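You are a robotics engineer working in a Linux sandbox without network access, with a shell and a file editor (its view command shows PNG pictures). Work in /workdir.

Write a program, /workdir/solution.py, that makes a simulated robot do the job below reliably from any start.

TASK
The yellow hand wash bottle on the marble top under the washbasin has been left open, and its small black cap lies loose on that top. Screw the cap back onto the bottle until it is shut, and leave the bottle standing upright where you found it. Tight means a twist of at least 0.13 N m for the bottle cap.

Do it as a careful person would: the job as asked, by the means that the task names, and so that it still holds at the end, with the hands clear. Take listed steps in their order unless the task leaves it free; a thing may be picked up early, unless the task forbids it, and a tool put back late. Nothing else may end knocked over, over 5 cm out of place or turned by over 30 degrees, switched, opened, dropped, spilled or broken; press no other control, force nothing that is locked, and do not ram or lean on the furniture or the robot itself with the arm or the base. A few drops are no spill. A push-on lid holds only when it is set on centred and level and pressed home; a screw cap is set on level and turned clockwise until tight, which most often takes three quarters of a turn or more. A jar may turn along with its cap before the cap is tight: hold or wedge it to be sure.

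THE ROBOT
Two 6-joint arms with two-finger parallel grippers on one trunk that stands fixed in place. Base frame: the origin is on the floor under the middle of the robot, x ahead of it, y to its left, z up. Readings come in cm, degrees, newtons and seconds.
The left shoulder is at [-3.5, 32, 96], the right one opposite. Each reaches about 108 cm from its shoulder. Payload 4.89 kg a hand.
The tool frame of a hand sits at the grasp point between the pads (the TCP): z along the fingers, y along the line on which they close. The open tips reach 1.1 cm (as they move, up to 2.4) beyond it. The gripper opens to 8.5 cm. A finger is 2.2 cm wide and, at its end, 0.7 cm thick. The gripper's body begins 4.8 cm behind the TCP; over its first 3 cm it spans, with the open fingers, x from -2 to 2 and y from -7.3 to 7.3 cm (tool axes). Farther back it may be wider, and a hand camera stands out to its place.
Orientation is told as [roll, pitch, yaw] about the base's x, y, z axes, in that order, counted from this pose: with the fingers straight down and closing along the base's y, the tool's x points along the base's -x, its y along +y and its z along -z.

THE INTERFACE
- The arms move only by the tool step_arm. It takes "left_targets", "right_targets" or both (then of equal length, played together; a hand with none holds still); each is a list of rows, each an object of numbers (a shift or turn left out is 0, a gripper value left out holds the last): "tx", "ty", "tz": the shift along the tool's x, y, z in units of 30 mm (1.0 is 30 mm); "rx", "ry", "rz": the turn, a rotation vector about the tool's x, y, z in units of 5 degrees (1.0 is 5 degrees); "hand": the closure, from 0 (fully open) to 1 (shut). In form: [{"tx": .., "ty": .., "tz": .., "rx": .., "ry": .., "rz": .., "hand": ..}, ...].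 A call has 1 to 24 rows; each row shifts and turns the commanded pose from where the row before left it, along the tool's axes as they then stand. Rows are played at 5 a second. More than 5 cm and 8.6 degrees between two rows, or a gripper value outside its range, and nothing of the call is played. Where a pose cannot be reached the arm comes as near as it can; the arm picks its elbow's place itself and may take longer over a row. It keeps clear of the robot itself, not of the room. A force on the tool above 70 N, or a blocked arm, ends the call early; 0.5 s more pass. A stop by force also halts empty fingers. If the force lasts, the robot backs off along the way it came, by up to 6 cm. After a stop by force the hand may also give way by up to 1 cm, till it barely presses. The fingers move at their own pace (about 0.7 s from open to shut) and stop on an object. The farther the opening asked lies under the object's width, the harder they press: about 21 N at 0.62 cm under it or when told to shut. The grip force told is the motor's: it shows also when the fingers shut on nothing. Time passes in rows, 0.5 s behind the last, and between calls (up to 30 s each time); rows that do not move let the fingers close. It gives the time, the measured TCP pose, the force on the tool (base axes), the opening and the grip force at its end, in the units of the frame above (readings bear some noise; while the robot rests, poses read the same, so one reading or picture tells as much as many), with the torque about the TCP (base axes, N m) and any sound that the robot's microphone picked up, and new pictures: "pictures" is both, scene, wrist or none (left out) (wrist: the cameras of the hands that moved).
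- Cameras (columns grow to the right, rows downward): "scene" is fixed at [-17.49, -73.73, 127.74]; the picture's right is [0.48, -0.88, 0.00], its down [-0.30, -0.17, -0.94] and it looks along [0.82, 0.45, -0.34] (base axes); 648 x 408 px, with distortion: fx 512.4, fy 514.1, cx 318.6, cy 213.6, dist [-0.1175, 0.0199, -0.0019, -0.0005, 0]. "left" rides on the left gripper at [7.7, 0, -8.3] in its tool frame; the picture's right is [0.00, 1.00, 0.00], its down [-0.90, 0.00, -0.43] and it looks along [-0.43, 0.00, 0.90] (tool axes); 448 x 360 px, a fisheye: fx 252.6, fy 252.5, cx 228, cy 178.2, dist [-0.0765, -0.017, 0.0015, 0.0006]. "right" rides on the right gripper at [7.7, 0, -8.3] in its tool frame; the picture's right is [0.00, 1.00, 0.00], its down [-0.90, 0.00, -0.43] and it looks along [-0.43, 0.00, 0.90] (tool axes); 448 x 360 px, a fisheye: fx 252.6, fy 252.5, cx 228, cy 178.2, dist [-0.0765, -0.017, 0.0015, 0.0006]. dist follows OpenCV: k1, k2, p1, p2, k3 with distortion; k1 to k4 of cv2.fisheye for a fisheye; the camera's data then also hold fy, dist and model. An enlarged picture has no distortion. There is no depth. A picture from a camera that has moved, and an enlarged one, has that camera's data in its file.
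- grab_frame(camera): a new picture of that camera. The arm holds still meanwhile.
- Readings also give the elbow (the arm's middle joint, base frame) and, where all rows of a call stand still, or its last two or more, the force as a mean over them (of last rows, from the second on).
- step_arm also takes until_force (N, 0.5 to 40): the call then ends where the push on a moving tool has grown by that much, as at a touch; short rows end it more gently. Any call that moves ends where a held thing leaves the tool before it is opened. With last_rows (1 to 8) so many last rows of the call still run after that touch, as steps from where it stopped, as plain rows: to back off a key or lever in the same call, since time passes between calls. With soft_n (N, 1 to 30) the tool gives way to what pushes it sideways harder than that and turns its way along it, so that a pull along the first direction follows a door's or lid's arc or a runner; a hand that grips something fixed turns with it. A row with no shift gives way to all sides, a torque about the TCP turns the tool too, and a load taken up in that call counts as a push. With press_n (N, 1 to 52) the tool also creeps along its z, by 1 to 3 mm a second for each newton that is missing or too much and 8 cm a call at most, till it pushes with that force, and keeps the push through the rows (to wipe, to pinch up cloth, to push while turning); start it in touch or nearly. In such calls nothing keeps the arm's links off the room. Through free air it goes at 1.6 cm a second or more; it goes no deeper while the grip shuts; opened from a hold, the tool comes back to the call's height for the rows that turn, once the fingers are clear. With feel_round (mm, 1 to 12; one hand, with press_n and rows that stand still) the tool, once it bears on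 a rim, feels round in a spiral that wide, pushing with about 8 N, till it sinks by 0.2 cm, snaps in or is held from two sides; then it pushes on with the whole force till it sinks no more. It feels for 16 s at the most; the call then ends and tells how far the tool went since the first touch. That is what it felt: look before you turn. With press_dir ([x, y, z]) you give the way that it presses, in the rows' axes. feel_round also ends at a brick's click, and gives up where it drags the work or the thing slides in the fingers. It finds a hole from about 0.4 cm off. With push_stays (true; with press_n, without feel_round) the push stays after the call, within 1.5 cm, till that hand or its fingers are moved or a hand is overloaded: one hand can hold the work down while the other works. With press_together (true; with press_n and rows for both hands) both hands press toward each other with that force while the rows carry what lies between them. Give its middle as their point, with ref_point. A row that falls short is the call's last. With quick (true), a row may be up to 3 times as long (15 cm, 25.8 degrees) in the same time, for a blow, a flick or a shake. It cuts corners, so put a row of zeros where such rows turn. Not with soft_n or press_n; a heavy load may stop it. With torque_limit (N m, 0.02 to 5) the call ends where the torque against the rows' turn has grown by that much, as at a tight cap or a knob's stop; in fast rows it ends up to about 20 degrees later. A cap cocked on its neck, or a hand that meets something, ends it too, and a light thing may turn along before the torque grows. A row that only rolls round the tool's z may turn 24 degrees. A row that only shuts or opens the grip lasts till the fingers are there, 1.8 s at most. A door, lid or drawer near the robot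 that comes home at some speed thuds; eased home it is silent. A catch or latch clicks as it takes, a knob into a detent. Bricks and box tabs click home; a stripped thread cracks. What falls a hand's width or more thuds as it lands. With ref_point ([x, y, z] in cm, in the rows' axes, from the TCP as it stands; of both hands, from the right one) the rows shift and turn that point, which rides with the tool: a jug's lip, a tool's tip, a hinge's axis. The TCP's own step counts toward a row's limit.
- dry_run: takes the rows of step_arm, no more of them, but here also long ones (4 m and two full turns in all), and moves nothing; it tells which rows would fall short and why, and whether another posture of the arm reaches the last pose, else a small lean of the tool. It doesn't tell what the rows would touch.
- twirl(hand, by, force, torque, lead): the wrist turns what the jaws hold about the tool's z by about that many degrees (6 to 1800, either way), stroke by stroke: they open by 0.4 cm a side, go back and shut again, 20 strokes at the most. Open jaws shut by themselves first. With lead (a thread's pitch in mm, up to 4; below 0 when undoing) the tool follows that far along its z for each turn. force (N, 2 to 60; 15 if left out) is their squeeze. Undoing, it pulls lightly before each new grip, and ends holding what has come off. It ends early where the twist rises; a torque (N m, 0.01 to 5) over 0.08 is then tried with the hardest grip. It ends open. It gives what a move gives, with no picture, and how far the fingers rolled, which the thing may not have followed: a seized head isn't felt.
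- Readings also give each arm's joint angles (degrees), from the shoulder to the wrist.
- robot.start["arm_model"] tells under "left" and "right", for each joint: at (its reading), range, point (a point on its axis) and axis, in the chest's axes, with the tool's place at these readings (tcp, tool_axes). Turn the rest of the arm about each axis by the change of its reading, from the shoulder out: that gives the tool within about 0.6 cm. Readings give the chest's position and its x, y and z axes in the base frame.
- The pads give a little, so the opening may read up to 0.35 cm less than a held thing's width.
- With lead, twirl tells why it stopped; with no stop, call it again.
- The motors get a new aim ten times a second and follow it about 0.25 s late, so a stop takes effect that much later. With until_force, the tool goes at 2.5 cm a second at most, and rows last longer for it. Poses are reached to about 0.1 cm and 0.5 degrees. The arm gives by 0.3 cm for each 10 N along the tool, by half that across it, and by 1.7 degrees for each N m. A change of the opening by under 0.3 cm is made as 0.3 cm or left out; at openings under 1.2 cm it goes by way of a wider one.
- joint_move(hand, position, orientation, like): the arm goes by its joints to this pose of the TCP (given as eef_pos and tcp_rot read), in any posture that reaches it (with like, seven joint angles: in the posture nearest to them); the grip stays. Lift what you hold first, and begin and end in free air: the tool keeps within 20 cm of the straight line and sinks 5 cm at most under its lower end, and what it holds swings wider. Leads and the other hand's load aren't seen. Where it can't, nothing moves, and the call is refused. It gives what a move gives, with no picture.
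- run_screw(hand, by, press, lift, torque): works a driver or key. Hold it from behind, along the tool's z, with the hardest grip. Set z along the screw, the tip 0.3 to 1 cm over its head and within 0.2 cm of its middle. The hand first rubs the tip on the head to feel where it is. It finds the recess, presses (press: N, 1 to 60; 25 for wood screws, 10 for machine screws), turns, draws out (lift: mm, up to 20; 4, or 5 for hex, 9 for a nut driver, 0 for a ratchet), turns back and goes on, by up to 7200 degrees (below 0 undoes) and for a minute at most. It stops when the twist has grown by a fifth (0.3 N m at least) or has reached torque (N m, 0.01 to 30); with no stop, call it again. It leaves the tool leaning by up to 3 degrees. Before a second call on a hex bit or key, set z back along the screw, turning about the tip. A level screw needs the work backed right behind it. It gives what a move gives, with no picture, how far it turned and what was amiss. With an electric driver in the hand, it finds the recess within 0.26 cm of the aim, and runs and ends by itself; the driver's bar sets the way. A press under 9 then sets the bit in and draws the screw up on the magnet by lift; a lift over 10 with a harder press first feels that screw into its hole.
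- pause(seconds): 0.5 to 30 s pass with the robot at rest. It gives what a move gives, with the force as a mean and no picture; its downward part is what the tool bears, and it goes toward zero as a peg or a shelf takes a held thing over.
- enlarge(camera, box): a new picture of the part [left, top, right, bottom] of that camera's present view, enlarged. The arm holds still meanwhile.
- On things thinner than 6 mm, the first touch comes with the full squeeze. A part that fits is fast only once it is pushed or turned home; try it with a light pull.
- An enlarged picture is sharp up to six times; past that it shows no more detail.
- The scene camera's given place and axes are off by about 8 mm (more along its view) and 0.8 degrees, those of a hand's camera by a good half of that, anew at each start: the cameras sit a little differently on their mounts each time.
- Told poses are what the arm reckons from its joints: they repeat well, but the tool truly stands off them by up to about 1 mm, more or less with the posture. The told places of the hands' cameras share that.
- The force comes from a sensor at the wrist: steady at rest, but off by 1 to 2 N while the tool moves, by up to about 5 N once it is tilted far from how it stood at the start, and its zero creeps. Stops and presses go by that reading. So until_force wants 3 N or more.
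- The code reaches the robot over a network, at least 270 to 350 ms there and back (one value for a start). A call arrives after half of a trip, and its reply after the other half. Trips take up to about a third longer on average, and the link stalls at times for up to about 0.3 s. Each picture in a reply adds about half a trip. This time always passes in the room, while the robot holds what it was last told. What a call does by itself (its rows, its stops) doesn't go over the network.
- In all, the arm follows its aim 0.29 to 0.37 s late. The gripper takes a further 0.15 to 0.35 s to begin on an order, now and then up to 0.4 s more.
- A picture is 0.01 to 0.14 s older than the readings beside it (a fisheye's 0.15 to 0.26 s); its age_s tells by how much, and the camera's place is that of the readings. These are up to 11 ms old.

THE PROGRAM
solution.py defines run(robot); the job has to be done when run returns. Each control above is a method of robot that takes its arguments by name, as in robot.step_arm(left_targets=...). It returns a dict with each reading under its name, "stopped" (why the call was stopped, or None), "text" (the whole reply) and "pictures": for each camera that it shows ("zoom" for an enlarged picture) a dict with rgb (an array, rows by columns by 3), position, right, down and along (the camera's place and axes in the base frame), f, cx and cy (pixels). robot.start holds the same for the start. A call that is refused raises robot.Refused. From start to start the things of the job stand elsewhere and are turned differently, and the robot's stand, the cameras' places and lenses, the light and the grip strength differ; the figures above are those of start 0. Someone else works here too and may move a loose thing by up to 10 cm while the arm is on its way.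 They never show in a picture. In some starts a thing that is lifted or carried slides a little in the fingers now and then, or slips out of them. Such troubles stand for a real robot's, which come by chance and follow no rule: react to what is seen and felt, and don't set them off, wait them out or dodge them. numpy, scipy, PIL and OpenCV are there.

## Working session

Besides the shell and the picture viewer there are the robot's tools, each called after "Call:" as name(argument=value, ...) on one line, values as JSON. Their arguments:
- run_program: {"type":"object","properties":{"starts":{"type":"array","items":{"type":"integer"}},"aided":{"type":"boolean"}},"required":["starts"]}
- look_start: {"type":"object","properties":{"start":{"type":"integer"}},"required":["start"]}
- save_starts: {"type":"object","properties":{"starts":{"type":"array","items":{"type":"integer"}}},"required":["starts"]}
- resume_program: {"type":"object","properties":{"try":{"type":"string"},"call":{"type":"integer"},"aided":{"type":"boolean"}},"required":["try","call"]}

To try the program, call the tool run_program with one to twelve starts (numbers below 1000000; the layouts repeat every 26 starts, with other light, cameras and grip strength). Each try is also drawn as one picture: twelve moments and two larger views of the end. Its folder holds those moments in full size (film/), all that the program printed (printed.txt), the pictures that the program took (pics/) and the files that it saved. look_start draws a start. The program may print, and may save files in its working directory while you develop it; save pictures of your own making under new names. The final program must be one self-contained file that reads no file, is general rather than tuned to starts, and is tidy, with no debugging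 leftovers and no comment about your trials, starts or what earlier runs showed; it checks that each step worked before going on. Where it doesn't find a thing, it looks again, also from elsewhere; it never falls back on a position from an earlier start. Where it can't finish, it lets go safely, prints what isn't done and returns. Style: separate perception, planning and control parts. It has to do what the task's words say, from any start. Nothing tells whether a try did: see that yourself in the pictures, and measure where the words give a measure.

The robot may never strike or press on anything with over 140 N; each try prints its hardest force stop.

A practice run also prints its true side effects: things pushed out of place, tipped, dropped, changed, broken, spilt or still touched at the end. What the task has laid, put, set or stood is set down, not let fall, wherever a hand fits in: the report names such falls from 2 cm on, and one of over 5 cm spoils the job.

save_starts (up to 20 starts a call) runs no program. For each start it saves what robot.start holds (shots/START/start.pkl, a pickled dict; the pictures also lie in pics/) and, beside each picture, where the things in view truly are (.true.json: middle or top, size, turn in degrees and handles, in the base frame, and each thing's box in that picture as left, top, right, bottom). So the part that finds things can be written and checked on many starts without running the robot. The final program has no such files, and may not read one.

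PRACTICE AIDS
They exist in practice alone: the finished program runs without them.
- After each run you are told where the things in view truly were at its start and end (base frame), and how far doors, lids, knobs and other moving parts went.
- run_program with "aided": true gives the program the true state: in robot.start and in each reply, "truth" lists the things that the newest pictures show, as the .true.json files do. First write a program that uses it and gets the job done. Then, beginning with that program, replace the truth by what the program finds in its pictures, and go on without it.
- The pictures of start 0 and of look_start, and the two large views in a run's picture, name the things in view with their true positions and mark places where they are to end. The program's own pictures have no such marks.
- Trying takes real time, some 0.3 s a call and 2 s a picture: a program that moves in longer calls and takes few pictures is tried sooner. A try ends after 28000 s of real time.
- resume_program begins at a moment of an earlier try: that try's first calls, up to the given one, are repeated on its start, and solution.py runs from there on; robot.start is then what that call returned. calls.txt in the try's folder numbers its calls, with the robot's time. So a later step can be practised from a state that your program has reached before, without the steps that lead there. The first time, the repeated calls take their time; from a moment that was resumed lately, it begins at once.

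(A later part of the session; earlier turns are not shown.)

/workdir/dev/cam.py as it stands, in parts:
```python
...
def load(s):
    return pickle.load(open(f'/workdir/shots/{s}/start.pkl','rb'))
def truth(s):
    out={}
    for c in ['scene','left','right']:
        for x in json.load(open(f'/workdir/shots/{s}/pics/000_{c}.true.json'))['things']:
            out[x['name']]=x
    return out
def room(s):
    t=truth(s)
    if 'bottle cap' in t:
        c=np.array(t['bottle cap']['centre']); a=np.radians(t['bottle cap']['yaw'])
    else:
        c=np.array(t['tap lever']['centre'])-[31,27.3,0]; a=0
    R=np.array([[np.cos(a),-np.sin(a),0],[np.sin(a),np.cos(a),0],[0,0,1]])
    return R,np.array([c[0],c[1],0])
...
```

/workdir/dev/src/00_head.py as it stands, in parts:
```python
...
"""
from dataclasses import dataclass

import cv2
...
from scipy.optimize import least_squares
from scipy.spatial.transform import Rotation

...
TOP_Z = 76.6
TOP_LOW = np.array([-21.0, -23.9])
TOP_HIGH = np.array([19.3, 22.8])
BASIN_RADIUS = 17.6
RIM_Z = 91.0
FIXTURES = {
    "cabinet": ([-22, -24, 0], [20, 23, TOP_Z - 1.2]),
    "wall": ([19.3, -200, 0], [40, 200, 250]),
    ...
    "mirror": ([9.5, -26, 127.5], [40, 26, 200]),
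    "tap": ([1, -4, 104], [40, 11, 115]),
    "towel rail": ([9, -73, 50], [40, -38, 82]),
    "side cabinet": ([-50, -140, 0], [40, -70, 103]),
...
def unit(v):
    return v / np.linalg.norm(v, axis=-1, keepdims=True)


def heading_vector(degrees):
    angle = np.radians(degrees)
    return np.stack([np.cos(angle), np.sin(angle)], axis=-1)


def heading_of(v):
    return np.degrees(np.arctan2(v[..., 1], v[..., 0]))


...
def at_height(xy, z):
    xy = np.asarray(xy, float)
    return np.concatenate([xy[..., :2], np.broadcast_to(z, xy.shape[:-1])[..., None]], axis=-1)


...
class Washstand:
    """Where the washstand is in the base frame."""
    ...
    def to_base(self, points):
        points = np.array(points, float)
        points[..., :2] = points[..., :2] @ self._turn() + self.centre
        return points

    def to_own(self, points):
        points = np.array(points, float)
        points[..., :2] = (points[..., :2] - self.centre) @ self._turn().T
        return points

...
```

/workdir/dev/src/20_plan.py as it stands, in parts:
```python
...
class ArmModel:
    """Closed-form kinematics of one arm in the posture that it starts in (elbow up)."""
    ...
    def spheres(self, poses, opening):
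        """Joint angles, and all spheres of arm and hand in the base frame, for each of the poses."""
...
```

```bash
cd /workdir; cat > dev/q.py <<'EOF'
import sys; sys.path.insert(0,'dev')
from cam import *
import os
np.set_printoptions(suppress=True,precision=2,linewidth=220)
S=sorted(int(s) for s in os.listdir('shots') if s.isdigit())
S.sort(key=lambda s:(s%26,s))
for s in S:
    d=load(s);t=truth(s);R,o=room(s)
    b=np.array(t['hand wash bottle']['centre'])
    p=d['pictures']
    print(s,s%26,o[:2],round(np.degrees(np.arctan2(R[1,0],R[0,0]))),(b-o)@R-[15.56,19.34,0],d['left_eef_pos'],d['right_eef_pos'],[(k,v['rgb'].shape[:2],round(v['f']),v.get('model')) for k,v in p.items()])
EOF
python dev/q.py
```

```text
0 0 [ 42.4 -42.4] -45 [ 12.58 -19.48  85.  ] [38.11, -7.15, 108.75] [38.98, -53.11, 110.75] [('scene', (408, 648), 512, 'radial'), ('right', (360, 448), 253, 'fisheye'), ('left', (360, 448), 253, 'fisheye')]
26 0 [ 42.4 -42.4] -45 [ 12.58 -19.48  85.  ] [55.56, -7.37, 108.37] [42.6, -52.1, 116.67] [('scene', (408, 648), 512, 'radial'), ('right', (360, 448), 253, 'fisheye'), ('left', (360, 448), 253, 'fisheye')]
52 0 [ 42.4 -42.4] -45 [ 12.58 -19.48  85.  ] [46.93, -6.92, 110.13] [44.45, -51.12, 109.08] [('scene', (408, 648), 512, 'radial'), ('right', (360, 448), 253, 'fisheye'), ('left', (360, 448), 253, 'fisheye')]
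78 0 [ 42.4 -42.4] -45 [ 12.58 -19.48  85.  ] [55.69, -6.17, 108.36] [53.45, -58.11, 117.01] [('scene', (408, 648), 512, 'radial'), ('right', (360, 448), 253, 'fisheye'), ('left', (360, 448), 253, 'fisheye')]
1 1 [60.  5.] 0 [  0.74 -19.84  85.  ] [49.34, 26.62, 114.95] [53.74, -15.83, 115.95] [('scene', (408, 648), 492, 'radial'), ('right', (360, 448), 253, 'fisheye'), ('left', (360, 448), 253, 'fisheye')]
27 1 [60.  5.] 0 [  0.74 -19.84  85.  ] [56.11, 30.11, 111.75] [53.83, -15.61, 111.79] [('scene', (408, 648), 488, 'radial'), ('right', (360, 448), 253, 'fisheye'), ('left', (360, 448), 253, 'fisheye')]
53 1 [60.  5.] 0 [  0.74 -19.84  85.  ] [59.52, 36.76, 114.78] [57.16, -23.6, 116.97] [('scene', (408, 648), 460, 'radial'), ('right', (360, 448), 253, 'fisheye'), ('left', (360, 448), 253, 'fisheye')]
79 1 [60.  5.] 0 [  0.74 -19.84  85.  ] [60.37, 37.09, 113.93] [53.82, -15.64, 114.28] [('scene', (408, 648), 512, 'radial'), ('right', (360, 448), 253, 'fisheye'), ('left', (360, 448), 253, 'fisheye')]
2 2 [70.  0.] 0 [  1.34 -20.54  85.  ] [64.55, 23.83, 108.33] [52.66, -19.18, 109.25] [('scene', (408, 648), 512, 'radial'), ('right', (360, 448), 253, 'fisheye'), ('left', (360, 448), 253, 'fisheye')]
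28 2 [70.  0.] 0 [  1.34 -20.54  85.  ] [53.62, 16.43, 116.27] [59.52, -20.36, 110.07] [('scene', (408, 648), 512, 'radial'), ('right', (360, 448), 253, 'fisheye'), ('left', (360, 448), 253, 'fisheye')]
54 2 [70.  0.] 0 [  1.34 -20.54  85.  ] [59.48, 19.74, 108.81] [63.51, -30.21, 109.57] [('scene', (408, 648), 512, 'radial'), ('right', (360, 448), 253, 'fisheye'), ('left', (360, 448), 253, 'fisheye')]
80 2 [70.  0.] 0 [  1.34 -20.54  85.  ] [61.11, 32.5, 110.17] [54.0, -29.16, 116.0] [('scene', (408, 648), 512, 'radial'), ('right', (360, 448), 253, 'fisheye'), ('left', (360, 448), 253, 'fisheye')]
3 3 [65. -5.] 0 [  2.74 -20.44  85.  ] [58.49, 23.4, 116.37] [57.21, -34.94, 112.25] [('scene', (408, 648), 512, 'radial'), ('right', (360, 448), 253, 'fisheye'), ('left', (360, 448), 253, 'fisheye')]
29 3 [65. -5.] 0 [  2.74 -20.44  85.  ] [54.46, 13.55, 107.56] [55.11, -31.45, 108.22] [('scene', (408, 648), 470, 'radial'), ('right', (360, 448), 253, 'fisheye'), ('left', (360, 448), 253, 'fisheye')]
55 3 [65. -5.] 0 [  2.74 -20.44  85.  ] [53.79, 15.73, 107.36] [48.91, -27.46, 116.77] [('scene', (408, 648), 512, 'radial'), ('right', (360, 448), 253, 'fisheye'), ('left', (360, 448), 253, 'fisheye')]
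81 3 [65. -5.] 0 [  2.74 -20.44  85.  ] [59.21, 25.79, 114.71] [61.46, -32.11, 109.1] [('scene', (408, 648), 512, 'radial'), ('right', (360, 448), 253, 'fisheye'), ('left', (360, 448), 253, 'fisheye')]
4 4 [55.  0.] 0 [ -0.36 -20.74  85.  ] [52.65, 19.25, 116.75] [48.84, -27.49, 116.48] [('scene', (408, 648), 512, 'radial'), ('right', (360, 448), 253, 'fisheye'), ('left', (360, 448), 253, 'fisheye')]
30 4 [55.  0.] 0 [ -0.36 -20.74  85.  ] [56.27, 29.39, 108.51] [61.69, -23.5, 111.41] [('scene', (408, 648), 512, 'radial'), ('right', (360, 448), 253, 'fisheye'), ('left', (360, 448), 253, 'fisheye')]
56 4 [55.  0.] 0 [ -0.36 -20.74  85.  ] [49.92, 25.46, 113.44] [49.31, -26.65, 115.8] [('scene', (408, 648), 512, 'radial'), ('right', (360, 448), 253, 'fisheye'), ('left', (360, 448), 253, 'fisheye')]
82 4 [55.  0.] 0 [ -0.36 -20.74  85.  ] [65.55, 27.9, 109.69] [61.59, -27.51, 114.63] [('scene', (408, 648), 512, 'radial'), ('right', (360, 448), 253, 'fisheye'), ('left', (360, 448), 253, 'fisheye')]
5 5 [60. 10.] 0 [  5.74 -19.04  85.  ] [59.96, 42.42, 110.06] [54.41, -13.46, 114.74] [('scene', (408, 648), 445, 'radial'), ('right', (360, 448), 253, 'fisheye'), ('left', (360, 448), 253, 'fisheye')]
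31 5 [60. 10.] 0 [  5.74 -19.04  85.  ] [57.87, 34.32, 107.29] [65.45, -19.05, 106.72] [('scene', (408, 648), 512, 'radial'), ('right', (360, 448), 253, 'fisheye'), ('left', (360, 448), 253, 'fisheye')]
57 5 [60. 10.] 0 [  5.74 -19.04  85.  ] [52.67, 30.56, 116.41] [53.98, -15.06, 107.54] [('scene', (408, 648), 512, 'radial'), ('right', (360, 448), 253, 'fisheye'), ('left', (360, 448), 253, 'fisheye')]
83 5 [60. 10.] 0 [  5.74 -19.04  85.  ] [55.66, 31.96, 114.52] [52.87, -18.63, 115.7] [('scene', (408, 648), 512, 'radial'), ('right', (360, 448), 253, 'fisheye'), ('left', (360, 448), 253, 'fisheye')]
6 6 [ 38.9 -45.9] -45 [ -5.87 -19.27  85.  ] [46.96, -6.5, 112.54] [40.89, -52.38, 115.99] [('scene', (408, 648), 512, 'radial'), ('right', (360, 448), 253, 'fisheye'), ('left', (360, 448), 253, 'fisheye')]
32 6 [ 38.9 -45.9] -45 [ -5.87 -19.27  85.  ] [47.29, -4.12, 116.77] [42.83, -57.54, 110.39] [('scene', (408, 648), 512, 'radial'), ('right', (360, 448), 253, 'fisheye'), ('left', (360, 448), 253, 'fisheye')]
58 6 [ 38.9 -45.9] -45 [ -5.87 -19.27  85.  ] [47.27, -3.72, 115.83] [39.91, -45.9, 110.63] [('scene', (408, 648), 512, 'radial'), ('right', (360, 448), 253, 'fisheye'), ('left', (360, 448), 253, 'fisheye')]
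84 6 [ 38.9 -45.9] -45 [ -5.87 -19.27  85.  ] [47.15, -5.02, 117.28] [34.8, -43.96, 112.07] [('scene', (408, 648), 512, 'radial'), ('right', (360, 448), 253, 'fisheye'), ('left', (360, 448), 253, 'fisheye')]
7 7 [ 46.  -45.9] -45 [ 15.62 -21.39  85.  ] [47.34, -2.96, 116.63] [31.79, -46.15, 115.76] [('scene', (408, 648), 512, 'radial'), ('right', (360, 448), 253, 'fisheye'), ('left', (360, 448), 253, 'fisheye')]
33 7 [ 46.  -45.9] -45 [ 15.62 -21.39  85.  ] [38.09, -7.52, 114.51] [43.96, -55.49, 116.97] [('scene', (408, 648), 512, 'radial'), ('right', (360, 448), 253, 'fisheye'), ('left', (360, 448), 253, 'fisheye')]
59 7 [ 46.  -45.9] -45 [ 15.62 -21.39  85.  ] [47.03, -6.4, 115.92] [46.81, -52.36, 108.9] [('scene', (408, 648), 512, 'radial'), ('right', (360, 448), 253, 'fisheye'), ('left', (360, 448), 253, 'fisheye')]
85 7 [ 46.  -45.9] -45 [ 15.62 -21.39  85.  ] [47.31, -4.13, 116.34] [41.64, -61.55, 112.39] [('scene', (408, 648), 484, 'radial'), ('right', (360, 448), 253, 'fisheye'), ('left', (360, 448), 253, 'fisheye')]
8 8 [65.  0.] 0 [ -1.46 -20.64  85.  ] [67.1, 28.16, 107.26] [52.5, -19.53, 117.36] [('scene', (408, 648), 512, 'radial'), ('right', (360, 448), 253, 'fisheye'), ('left', (360, 448), 253, 'fisheye')]
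34 8 [65.  0.] 0 [ -1.46 -20.64  85.  ] [50.24, 24.93, 113.04] [50.06, -25.2, 110.58] [('scene', (408, 648), 512, 'radial'), ('right', (360, 448), 253, 'fisheye'), ('left', (360, 448), 253, 'fisheye')]
60 8 [65.  0.] 0 [ -1.46 -20.64  85.  ] [57.89, 28.27, 117.27] [58.86, -28.84, 115.86] [('scene', (408, 648), 512, 'radial'), ('right', (360, 448), 253, 'fisheye'), ('left', (360, 448), 253, 'fisheye')]
86 8 [65.  0.] 0 [ -1.46 -20.64  85.  ] [61.02, 22.27, 108.93] [58.18, -29.73, 107.43] [('scene', (408, 648), 512, 'radial'), ('right', (360, 448), 253, 'fisheye'), ('left', (360, 448), 253, 'fisheye')]
9 9 [55.  0.] 0 [  8.14 -20.84  85.  ] [64.61, 25.18, 110.71] [64.47, -25.61, 107.52] [('scene', (408, 648), 477, 'radial'), ('right', (360, 448), 253, 'fisheye'), ('left', (360, 448), 253, 'fisheye')]
35 9 [55.  0.] 0 [  8.14 -20.84  85.  ] [60.09, 31.65, 115.2] [53.23, -17.47, 114.37] [('scene', (408, 648), 512, 'radial'), ('right', (360, 448), 253, 'fisheye'), ('left', (360, 448), 253, 'fisheye')]
61 9 [55.  0.] 0 [  8.14 -20.84  85.  ] [57.19, 24.35, 111.91] [52.77, -18.91, 110.81] [('scene', (408, 648), 512, 'radial'), ('right', (360, 448), 253, 'fisheye'), ('left', (360, 448), 253, 'fisheye')]
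87 9 [55.  0.] 0 [  8.14 -20.84  85.  ] [62.42, 21.96, 106.97] [59.21, -19.5, 112.03] [('scene', (408, 648), 512, 'radial'), ('right', (360, 448), 253, 'fisheye'), ('left', (360, 448), 253, 'fisheye')]
10 10 [60.  0.] 0 [  9.44 -18.24  85.  ] [58.83, 21.58, 110.41] [52.64, -19.29, 115.29] [('scene', (408, 648), 512, 'radial'), ('right', (360, 448), 253, 'fisheye'), ('left', (360, 448), 253, 'fisheye')]
36 10 [60.  0.] 0 [  9.44 -18.24  85.  ] [56.25, 23.39, 114.52] [52.45, -19.87, 116.5] [('scene', (408, 648), 512, 'radial'), ('right', (360, 448), 253, 'fisheye'), ('left', (360, 448), 253, 'fisheye')]
62 10 [60.  0.] 0 [  9.44 -18.24  85.  ] [50.98, 23.24, 112.45] [50.37, -24.53, 114.92] [('scene', (408, 648), 512, 'radial'), ('right', (360, 448), 253, 'fisheye'), ('left', (360, 448), 253, 'fisheye')]
88 10 [60.  0.] 0 [  9.44 -18.24  85.  ] [51.3, 22.54, 113.01] [56.66, -18.82, 111.79] [('scene', (408, 648), 512, 'radial'), ('right', (360, 448), 253, 'fisheye'), ('left', (360, 448), 253, 'fisheye')]
11 11 [60.  5.] 0 [ -7.56 -18.74  85.  ] [52.21, 30.76, 116.09] [62.62, -27.19, 107.6] [('scene', (408, 648), 512, 'radial'), ('right', (360, 448), 253, 'fisheye'), ('left', (360, 448), 253, 'fisheye')]
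37 11 [60.  5.] 0 [ -7.56 -18.74  85.  ] [50.62, 24.1, 111.86] [52.5, -19.54, 107.35] [('scene', (408, 648), 512, 'radial'), ('right', (360, 448), 253, 'fisheye'), ('left', (360, 448), 253, 'fisheye')]
63 11 [60.  5.] 0 [ -7.56 -18.74  85.  ] [57.6, 37.73, 110.42] [46.29, -10.25, 116.19] [('scene', (408, 648), 512, 'radial'), ('right', (360, 448), 253, 'fisheye'), ('left', (360, 448), 253, 'fisheye')]
89 11 [60.  5.] 0 [ -7.56 -18.74  85.  ] [62.26, 39.02, 113.87] [52.53, -19.35, 114.18] [('scene', (408, 648), 512, 'radial'), ('right', (360, 448), 253, 'fisheye'), ('left', (360, 448), 253, 'fisheye')]
12 12 [55. 25.] 0 [  0.24 -19.94  85.  ] [56.52, 51.12, 112.65] [47.4, 1.63, 111.93] [('scene', (408, 648), 511, 'radial'), ('right', (360, 448), 253, 'fisheye'), ('left', (360, 448), 253, 'fisheye')]
38 12 [55. 25.] 0 [  0.24 -19.94  85.  ] [58.1, 47.85, 115.79] [55.59, -7.1, 108.33] [('scene', (408, 648), 512, 'radial'), ('right', (360, 448), 253, 'fisheye'), ('left', (360, 448), 253, 'fisheye')]
64 12 [55. 25.] 0 [  0.24 -19.94  85.  ] [49.57, 38.4, 112.42] [47.04, -6.06, 113.37] [('scene', (408, 648), 508, 'radial'), ('right', (360, 448), 253, 'fisheye'), ('left', (360, 448), 253, 'fisheye')]
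13 13 [35. -5.] 0 [ 16.34 -21.04  85.  ] [53.15, 17.81, 114.78] [62.1, -33.59, 110.42] [('scene', (408, 648), 512, 'radial'), ('right', (360, 448), 253, 'fisheye'), ('left', (360, 448), 253, 'fisheye')]
39 13 [35. -5.] 0 [ 16.34 -21.04  85.  ] [52.0, 20.98, 110.84] [51.0, -23.19, 107.24] [('scene', (408, 648), 512, 'radial'), ('right', (360, 448), 253, 'fisheye'), ('left', (360, 448), 253, 'fisheye')]
65 13 [35. -5.] 0 [ 16.34 -21.04  85.  ] [53.89, 15.42, 114.05] [53.88, -26.27, 116.31] [('scene', (408, 648), 512, 'radial'), ('right', (360, 448), 253, 'fisheye'), ('left', (360, 448), 253, 'fisheye')]
```

```bash
cd /workdir; python - <<'EOF'
import sys,pickle; sys.path.insert(0,'dev')
from cam import *
d=load(1)
for k,v in d['pictures'].items(): print(k,{a:b for a,b in v.items() if a!='rgb'})
print([k for k in d])
import glob
for f in glob.glob('runs/*/out.pkl'):
    o=pickle.load(open(f,'rb')); print(f,[(k,v['rgb'].shape[:2]) for k,v in o.items()][:30])
EOF
```

```text
scene {'position': array([ 71.97,   0.36, 169.87]), 'right': array([0.1504, 0.9886, 0.    ]), 'down': array([ 0.9657, -0.1469, -0.2142]), 'along': array([-0.2118,  0.0322, -0.9768]), 'f': 491.6, 'cx': 318.6, 'cy': 213.6, 'fy': 493.3, 'dist': array([-0.1175,  0.0199, -0.0019, -0.0005,  0.    ]), 'model': 'radial', 'age_s': 0.113}
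right {'position': array([ 46.13, -15.8 , 124.17]), 'right': array([-0.0023,  1.    , -0.    ]), 'down': array([0.903 , 0.002 , 0.4297]), 'along': array([ 4.297e-01,  9.000e-04, -9.030e-01]), 'f': 252.6, 'cx': 228.0, 'cy': 178.2, 'fy': 252.5, 'dist': array([-0.0765, -0.017 ,  0.0015,  0.0006]), 'model': 'fisheye', 'age_s': 0.201}
left {'position': array([ 41.59,  26.57, 123.33]), 'right': array([-1.3e-03,  1.0e+00, -3.0e-04]), 'down': array([0.9028, 0.0012, 0.43  ]), 'along': array([ 4.300e-01,  4.000e-04, -9.028e-01]), 'f': 252.6, 'cx': 228.0, 'cy': 178.2, 'fy': 252.5, 'dist': array([-0.0765, -0.017 ,  0.0015,  0.0006]), 'model': 'fisheye', 'age_s': 0.209}
['stopped', 'text', 'time_s', 'left_eef_pos', 'left_tcp_rot', 'left_wrist_force', 'left_torque', 'left_gripper_width', 'left_finger_force', 'left_joint angles', 'left_elbow', 'right_eef_pos', 'right_tcp_rot', 'right_wrist_force', 'right_torque', 'right_gripper_width', 'right_finger_force', 'right_joint angles', 'right_elbow', 'chest position', 'chest axes', 'pictures', 'arm_model']
runs/010_start4/out.pkl [('s0', (448, 448)), ('s1', (448, 448)), ('s2', (448, 448)), ('s3', (448, 448)), ('s4', (448, 448)), ('s5', (448, 448)), ('s6', (448, 448)), ('s7', (448, 448)), ('s8', (448, 448)), ('s9', (448, 448)), ('s10', (448, 448)), ('s11', (448, 448)), ('s12', (448, 448)), ('s13', (448, 448)), ('s14', (448, 448)), ('s15', (448, 448)), ('s16', (448, 448)), ('s17', (448, 448))]
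runs/003_start4/out.pkl [('c0', (360, 448)), ('c1', (448, 448)), ('n0', (360, 448)), ('n1', (448, 448)), ('n2', (448, 448)), ('n3', (448, 448))]Traceback (most recent call last):
  File "<stdin>", line 8, in <module>
TypeError: tuple indices must be integers or slices, not str
```

```bash
cd /workdir; cat > dev/src/10_see.py <<'EOF'
# ======================================================================================
# Perception
# ======================================================================================

class View:
    """A picture, the camera that took it and, for a hand's camera, the tool's axes at the time."""

    def __init__(self, picture, tool=None):
        self.tool = np.eye(3) if tool is None else tool
        self.told_position = np.array(picture["position"], float)
        self.told_axes = np.column_stack([picture[name] for name in ("right", "down", "along")])
        self.position, self.axes = self.told_position, self.told_axes
        self.focal = np.array([picture["f"], picture.get("fy", picture["f"])])
        self.centre = np.array([picture["cx"], picture["cy"]])
        self.fisheye = picture.get("model") == "fisheye"
        self.distortion = picture.get("dist")
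        self.colour = np.log(cv2.GaussianBlur(picture["rgb"].astype(np.float32), (0, 0), 0.8) + 8.0)
        self.masked = np.zeros(self.colour.shape[:2], np.uint8)

    def mounted(self, mount):
        """The same view from a camera that is shifted and turned on its mount (tool axes)."""
        view = copy.copy(self)
        view.position = self.told_position + self.tool @ mount[:3]
        view.axes = Rotation.from_rotvec(self.tool @ mount[3:], degrees=True).as_matrix() @ self.told_axes
        return view

    def project(self, points):
        """Pixels of points in the base frame; NaN outside the lens's field."""
        local = (points - self.position) @ self.axes
        side = np.maximum(np.linalg.norm(local[..., :2], axis=-1, keepdims=True), 1e-9)
        angle = np.arctan2(side, local[..., 2:])
        angle[angle > (1.35 if self.fisheye else 1.0)] = np.nan
        if self.fisheye:
            plane = local[..., :2] / side * angle * np.polyval([*self.distortion[::-1], 1.0], angle ** 2)
        else:
            plane = local[..., :2] / side * np.tan(angle)
            if self.distortion is not None:
                k1, k2, p1, p2, k3 = self.distortion
                square = np.sum(plane ** 2, axis=-1, keepdims=True)
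                plane = plane * (np.polyval([k3, k2, k1, 1.0], square) + 2 * (plane @ [p2, p1])[..., None]) \
                    + square * [p2, p1]
        return plane * self.focal + self.centre

    def mask_spheres(self, spheres):
        """Rules out the pixels that the robot's own parts may cover."""
        distances = np.linalg.norm(spheres[:, :3] - self.position, axis=1)
        for pixel, radius, distance in zip(self.project(spheres[:, :3]), spheres[:, 3] + 0.5, distances):
            if np.isfinite(pixel).all() and distance > 1.5 * radius:
                size = self.focal[0] * np.arcsin(radius / distance)
                cv2.circle(self.masked, tuple(map(int, pixel)), int(1.1 * size), 1, -1)

    def colours_at(self, pixels):
        """Logarithms of red, green and blue at the pixels; NaN where the picture does not tell."""
        where = np.nan_to_num(pixels[..., ::-1], nan=-9.0).reshape(-1, 2).T
        values = np.stack([ndimage.map_coordinates(self.colour[..., band], where, order=1, cval=np.nan)
                           for band in range(3)], axis=-1)
        values[ndimage.map_coordinates(self.masked, where, order=0) > 0] = np.nan
        return values.reshape(*pixels.shape[:-1], 3)

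    def colours_of(self, points, stand=None):
        """The colours seen towards points in the base frame; NaN also where the basin hides them."""
        values = self.colours_at(self.project(points))
        if stand is not None:
            values[behind_basin(stand, self.position, points)] = np.nan
        return values


def behind_basin(stand, eye, points):
    """Whether the basin stands between the eye and the points."""
    sight = eye - points
    below_rim = np.clip((RIM_Z - points[..., 2]) / np.maximum(sight[..., 2], 1e-6), 0.0, 1.0)
    offset, flat = stand.centre - points[..., :2], sight[..., :2]
    nearest = np.clip(np.sum(offset * flat, axis=-1) / np.maximum(np.sum(flat ** 2, axis=-1), 1e-9), 0.0, below_rim)
    return (np.linalg.norm(offset - nearest[..., None] * flat, axis=-1) < BASIN_RADIUS + 0.2) & (below_rim > 0)


def brightness(colours):
    return colours.mean(axis=-1)


def blueness(colours):
    return colours[..., 2]


def goldness(colours):
    return colours[..., 1] - colours[..., 2]


def known_mean(values, axis=-1, least=0.0):
    """The mean of the values that are known, or NaN where less than a share of them is."""
    known = np.isfinite(values)
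    mean = np.where(known, values, 0.0).sum(axis=axis) / np.maximum(known.sum(axis=axis), 1)
    return np.where(known.mean(axis=axis) > least, mean, np.nan)


def ring(radius, count):
    return radius * heading_vector(np.arange(count) * 360.0 / count)


def grid_of(low, high, step):
    return np.moveaxis(np.mgrid[low[0]:high[0]:step, low[1]:high[1]:step], 0, -1)


def find_edges(view, points, outward, reach, feature, least):
    """Looks across a predicted outline for where the feature falls most steeply on the way out.

    Returns the edge's pixels, its normals in the picture and which of the points have an edge.
    """
    pixels = view.project(points)
    tangent = unit(view.project(points + 0.01 * outward[1]) - pixels)
    normals = tangent[:, ::-1] * [1.0, -1.0]
    normals *= np.sign(np.sum(normals * (view.project(points + 0.01 * outward[0]) - pixels), axis=1))[:, None]
    steps = np.arange(-reach - 1.0, reach + 1.01, 0.5)
    profiles = feature(view.colours_at(pixels[:, None] + steps[:, None] * normals[:, None]))
    fall = np.nan_to_num(profiles[:, :-2] - profiles[:, 2:])
    peak = fall[:, 1:-1].argmax(axis=1) + 1
    before, at, after = (fall[np.arange(len(peak)), peak + shift] for shift in (-1, 0, 1))
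    offsets = steps[peak + 1] + 0.25 * (after - before) / np.maximum(2 * at - before - after, 1e-9)
    found = (at > least) & (at >= np.maximum(before, after)) & np.isfinite(profiles).all(axis=1)
    return pixels + offsets[:, None] * normals, normals, found


# ---------------------------------------- washstand

def washstand_outline(stand):
    """Points on the basin's rim and on the top's three free edges, with outward and along directions."""
    around = ring(1.0, 90)
    points, outward = [at_height(around * BASIN_RADIUS, RIM_Z)], [around]
    (front, right), (back, left) = TOP_LOW, TOP_HIGH
    for start, end, normal in (([front, right], [front, left], [-1, 0]), ([front, right], [back, right], [0, -1]),
                               ([front, left], [back, left], [0, 1])):
        points.append(at_height(np.linspace(start, end, 32)[1:-1], TOP_Z))
        outward.append(np.tile(normal, (30, 1)))
    points = np.vstack(points)
    outward = at_height(stand.to_base(np.vstack(outward)) - stand.centre, 0.0)
    return stand.to_base(points), np.array([outward, np.cross([0.0, 0.0, 1.0], outward)])


def basin_evidence(view, grid, step):
    """For each place of the grid, how much the view shows a round rim and a gold drain there."""
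    along_x, along_y = np.gradient(brightness(view.colours_of(at_height(grid, RIM_Z))), step)
    slope = np.nan_to_num(along_x + 1j * along_y)
    kernel = grid_of([-BASIN_RADIUS - 2] * 2, [BASIN_RADIUS + 2] * 2, step)
    kernel = (kernel - kernel.mean(axis=(0, 1))) @ [1, 1j] + 1e-9
    on_rim = np.exp(-0.5 * ((np.abs(kernel) - BASIN_RADIUS) / 0.6) ** 2)
    rim = fftconvolve(slope ** 2 / (np.abs(slope) ** 2 + 0.02 ** 2),
                      on_rim / on_rim.sum() * (np.abs(kernel) / kernel) ** 2, mode="same").real
    gold = goldness(view.colours_of(at_height(grid, DRAIN_Z)))
    spot = ndimage.gaussian_filter(np.nan_to_num(gold), 1.0 / step)
    surround = ring(5.0 / step, 12).round().astype(int)
    surround = np.max([np.roll(spot, shift, axis=(0, 1)) for shift in surround], axis=0)
    return rim + np.clip(spot - surround, 0.0, 0.3)


def top_evidence(views, stand):
    """How much brighter the top is than what lies beyond its edges, if it stands like this."""
    points, (outward, _) = washstand_outline(stand)
    on_top = points[:, 2] == TOP_Z
    inside, outside = points[on_top] - outward[on_top], points[on_top] + outward[on_top]
    contrasts = [blueness(view.colours_of(inside, stand) - view.colours_of(outside, stand)) for view in views]
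    return np.nansum(np.clip(contrasts, -0.3, 0.3))


def fit_washstand(views, stand, reaches):
    """Fits the washstand to the edges in the views; also tells how many points bear it out."""
    def misfits(guess, edges):
        points = washstand_outline(Washstand(guess[:2], guess[2]))[0]
        return np.concatenate([np.sum((view.project(points[found]) - pixels[found]) * normals[found], axis=1)
                               for view, (pixels, normals, found) in zip(views, edges)])

    support = 0
    for reach in reaches:
        points, directions = washstand_outline(stand)
        edges = [find_edges(view, points, directions, reach, blueness, 0.02) for view in views]
        for view, (_, _, found) in zip(views, edges):
            found &= ~behind_basin(stand, view.position, points)
        if sum(found.sum() for _, _, found in edges) < 20:
            return stand, 0
        fit = least_squares(lambda guess: np.nan_to_num(misfits(guess, edges)), [*stand.centre, stand.yaw],
                            loss="cauchy", f_scale=reach / 3)
        stand, support = Washstand(fit.x[:2], fit.x[2]), np.count_nonzero(np.abs(fit.fun) < reach / 2)
    return stand, support


def find_washstand(views):
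    """The washstand before the robot, or None."""
    step = 0.5
    grid = grid_of([0.0, -120.0], [140.0, 120.0], step)
    evidence = sum(basin_evidence(view, grid, step) for view in views)
    centre = grid[np.unravel_index(evidence.argmax(), evidence.shape)]
    yaws = heading_of(centre) + np.arange(-80.0, 80.0, 2.0)
    stand = max((Washstand(centre, yaw) for yaw in yaws), key=lambda stand: top_evidence(views, stand))
    stand, support = fit_washstand(views, stand, (12.0, 8.0, 6.0))
    return stand, support, evidence, top_evidence(views, stand)


EOF
python - <<'EOF'
import re
p='/workdir/dev/src/00_head.py';s=open(p).read()
s=s.replace("from dataclasses import dataclass\n","import copy\nfrom dataclasses import dataclass\n").replace("from scipy.spatial.transform","from scipy.signal import fftconvolve\nfrom scipy.spatial.transform")
s=s.replace("RIM_Z = 91.0\n","RIM_Z = 91.0\nDRAIN_Z = 79.2\n")
s=s.replace('''    "tap": ([1, -4, 104], [40, 11, 115]),\n''','''    "spout": ([1.5, -3, 104], [40, 1, 114]),\n    "tap lever": ([12, -4, 104], [40, 11, 115]),\n''')
open(p,'w').write(s)
EOF
cat > dev/base.py <<'EOF'
import sys,glob,time,os,pickle; sys.path.insert(0,'/workdir/dev')
from cam import load,truth,room
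exec(''.join(open(f).read() for f in sorted(glob.glob('/workdir/dev/src/[0-3]*.py'))))
np.set_printoptions(suppress=True,precision=2,linewidth=220)
SHOTS=sorted((int(s) for s in os.listdir('/workdir/shots') if s.isdigit()),key=lambda s:(s%26,s))
def true_stand(s):
    R,o=room(s%26);return Washstand((o+R@[15.56,19.34,0])[:2],heading_of(R[:,0]))
def start_views(d):
    sp=[]
    for side in ('left','right'):
        A=ArmModel(d,side);sp.append(A.spheres(np.array([*d[side+'_eef_pos'],0,0,0.]),8.5)[1][0])
    sp=np.vstack(sp);vs=[]
    for k in ('scene','left','right'):
        v=View(d['pictures'][k]);v.mask_spheres(sp);vs.append(v)
    return vs
EOF
cat > dev/tstand.py <<'EOF'
exec(open('/workdir/dev/base.py').read())
for s in SHOTS:
    d=load(s);T=true_stand(s);vs=start_views(d)
    t=time.time();st,sup,ev,te=find_washstand(vs);t=time.time()-t
    i=np.unravel_index(ev.argmax(),ev.shape);e2=ev.copy();e2[max(i[0]-12,0):i[0]+12,max(i[1]-12,0):i[1]+12]=0
    print(s,s%26,T.to_own(st.centre),round(st.yaw-T.yaw,1),sup,'ev %.2f %.2f top %.1f t %.1f'%(ev.max(),e2.max(),te,t))
EOF
python dev/tstand.py
```

```text
0 0 [ 0.18 -0.45] -0.3 338 ev 2.04 0.73 top 59.1 t 0.3
26 0 [-0.2  -0.11] 0.2 309 ev 1.96 0.69 top 47.8 t 0.3
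52 0 [-0.53  0.07] 0.3 268 ev 1.95 0.52 top 53.7 t 0.3
78 0 [0.32 0.31] -0.3 226 ev 1.81 0.61 top 41.1 t 0.3
1 1 [-0.13  0.03] -0.6 229 ev 1.95 0.69 top 51.3 t 0.3
27 1 [-0.82 -1.24] 0.1 179 ev 1.53 0.56 top 36.8 t 0.3
53 1 [-0.9   0.13] 0.5 303 ev 2.40 0.72 top 47.0 t 0.3
79 1 [-0.6  -0.09] 0.0 313 ev 2.16 0.73 top 54.0 t 0.3
2 2 [-0.78 -0.09] -0.0 149 ev 1.00 0.57 top 48.2 t 0.3
28 2 [-0.73 -0.5 ] -0.7 239 ev 1.64 0.62 top 54.5 t 0.3
54 2 [-1.81  0.85] 1.6 229 ev 1.49 0.64 top 42.4 t 0.3
80 2 [-0.68  0.31] -0.1 204 ev 1.69 0.46 top 44.8 t 0.3
3 3 [-0.4  -0.38] 0.3 299 ev 1.79 0.61 top 56.3 t 0.3
29 3 [-0.77  0.75] 0.7 215 ev 1.12 0.76 top 37.9 t 0.3
55 3 [-0.64 -0.59] -0.5 317 ev 1.75 0.80 top 55.6 t 0.3
81 3 [-1.57 -0.05] -0.4 261 ev 2.14 0.64 top 48.9 t 0.3
4 4 [-1.05 -0.29] -0.0 246 ev 1.64 0.66 top 39.6 t 0.3
30 4 [-0.1   0.47] -0.1 247 ev 1.80 0.60 top 42.9 t 0.3
56 4 [-0.21  0.05] 0.3 243 ev 1.55 0.65 top 49.9 t 0.3
82 4 [-0.14 -0.18] -1.1 266 ev 2.34 0.58 top 41.4 t 0.3
5 5 [-1.24 -0.04] 0.5 249 ev 1.92 0.65 top 40.7 t 0.3
31 5 [-0.57 -0.07] -0.1 218 ev 1.56 0.60 top 42.1 t 0.3
57 5 [-0.4  -0.68] -0.8 296 ev 1.62 0.71 top 50.2 t 0.3
83 5 [-0.1  -0.12] -0.2 269 ev 1.76 0.63 top 47.8 t 0.3
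6 6 [ 0.02 -0.26] 0.3 255 ev 1.89 0.52 top 43.5 t 0.3
32 6 [-0.34 -0.09] -0.1 207 ev 1.79 0.54 top 34.2 t 0.3
58 6 [-0.31 -0.47] 1.4 180 ev 1.68 0.57 top 34.0 t 0.3
84 6 [-0.3   0.01] 0.6 231 ev 1.95 0.74 top 48.8 t 0.3
7 7 [ 0.03 -0.23] -0.7 206 ev 1.79 0.69 top 38.4 t 0.3
33 7 [-0.86 -0.45] 0.2 316 ev 2.31 0.84 top 53.6 t 0.3
59 7 [-0.69 -0.19] 0.8 181 ev 1.79 0.67 top 44.0 t 0.3
85 7 [-0.62 -0.1 ] 0.6 310 ev 1.67 0.77 top 48.8 t 0.3
8 8 [-0.21  0.77] 0.5 213 ev 1.86 0.66 top 37.6 t 0.3
34 8 [-0.52 -0.8 ] -0.5 199 ev 1.16 0.66 top 39.4 t 0.3
60 8 [-0.91 -0.73] 0.2 210 ev 1.80 0.71 top 43.8 t 0.3
86 8 [-0.23 -0.02] -0.1 225 ev 1.51 0.66 top 43.9 t 0.3
9 9 [-0.2  -0.64] -0.2 260 ev 1.97 0.65 top 41.0 t 0.3
35 9 [-0.26 -1.06] -0.9 362 ev 2.23 0.63 top 55.5 t 0.3
61 9 [-0.51  0.12] -0.0 274 ev 1.93 1.05 top 50.3 t 0.3
87 9 [-0.08 -0.03] 1.9 178 ev 1.69 0.66 top 37.5 t 0.3
10 10 [-0.33 -0.47] -0.4 308 ev 1.96 0.57 top 54.1 t 0.3
36 10 [-1.19  1.12] 1.0 249 ev 1.93 0.71 top 47.1 t 0.3
62 10 [-1.1   0.27] 0.6 250 ev 1.69 0.66 top 46.7 t 0.3
88 10 [-0.96 -0.59] -0.6 162 ev 1.16 0.88 top 40.0 t 0.3
11 11 [-0.71 -0.73] -0.3 185 ev 1.45 0.64 top 41.4 t 0.3
37 11 [-0.58  0.36] 0.7 163 ev 1.23 0.63 top 36.8 t 0.3
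63 11 [-0.76  0.11] -0.1 207 ev 1.84 0.59 top 48.7 t 0.3
89 11 [-1.29  0.63] 0.4 287 ev 2.18 0.54 top 47.8 t 0.3
12 12 [-0.49 -0.09] -0.3 242 ev 1.63 0.60 top 40.8 t 0.3
38 12 [0.24 0.57] 0.2 219 ev 1.72 0.56 top 32.0 t 0.3
64 12 [-0.62 -0.15] 0.0 156 ev 1.31 0.94 top 31.1 t 0.3
13 13 [0.11 0.6 ] 0.5 178 ev 1.79 0.46 top 27.8 t 0.3
39 13 [-1.53  0.35] -0.2 229 ev 2.06 0.51 top 35.2 t 0.3
65 13 [0.12 0.15] 0.0 194 ev 1.60 0.61 top 15.9 t 0.3
```

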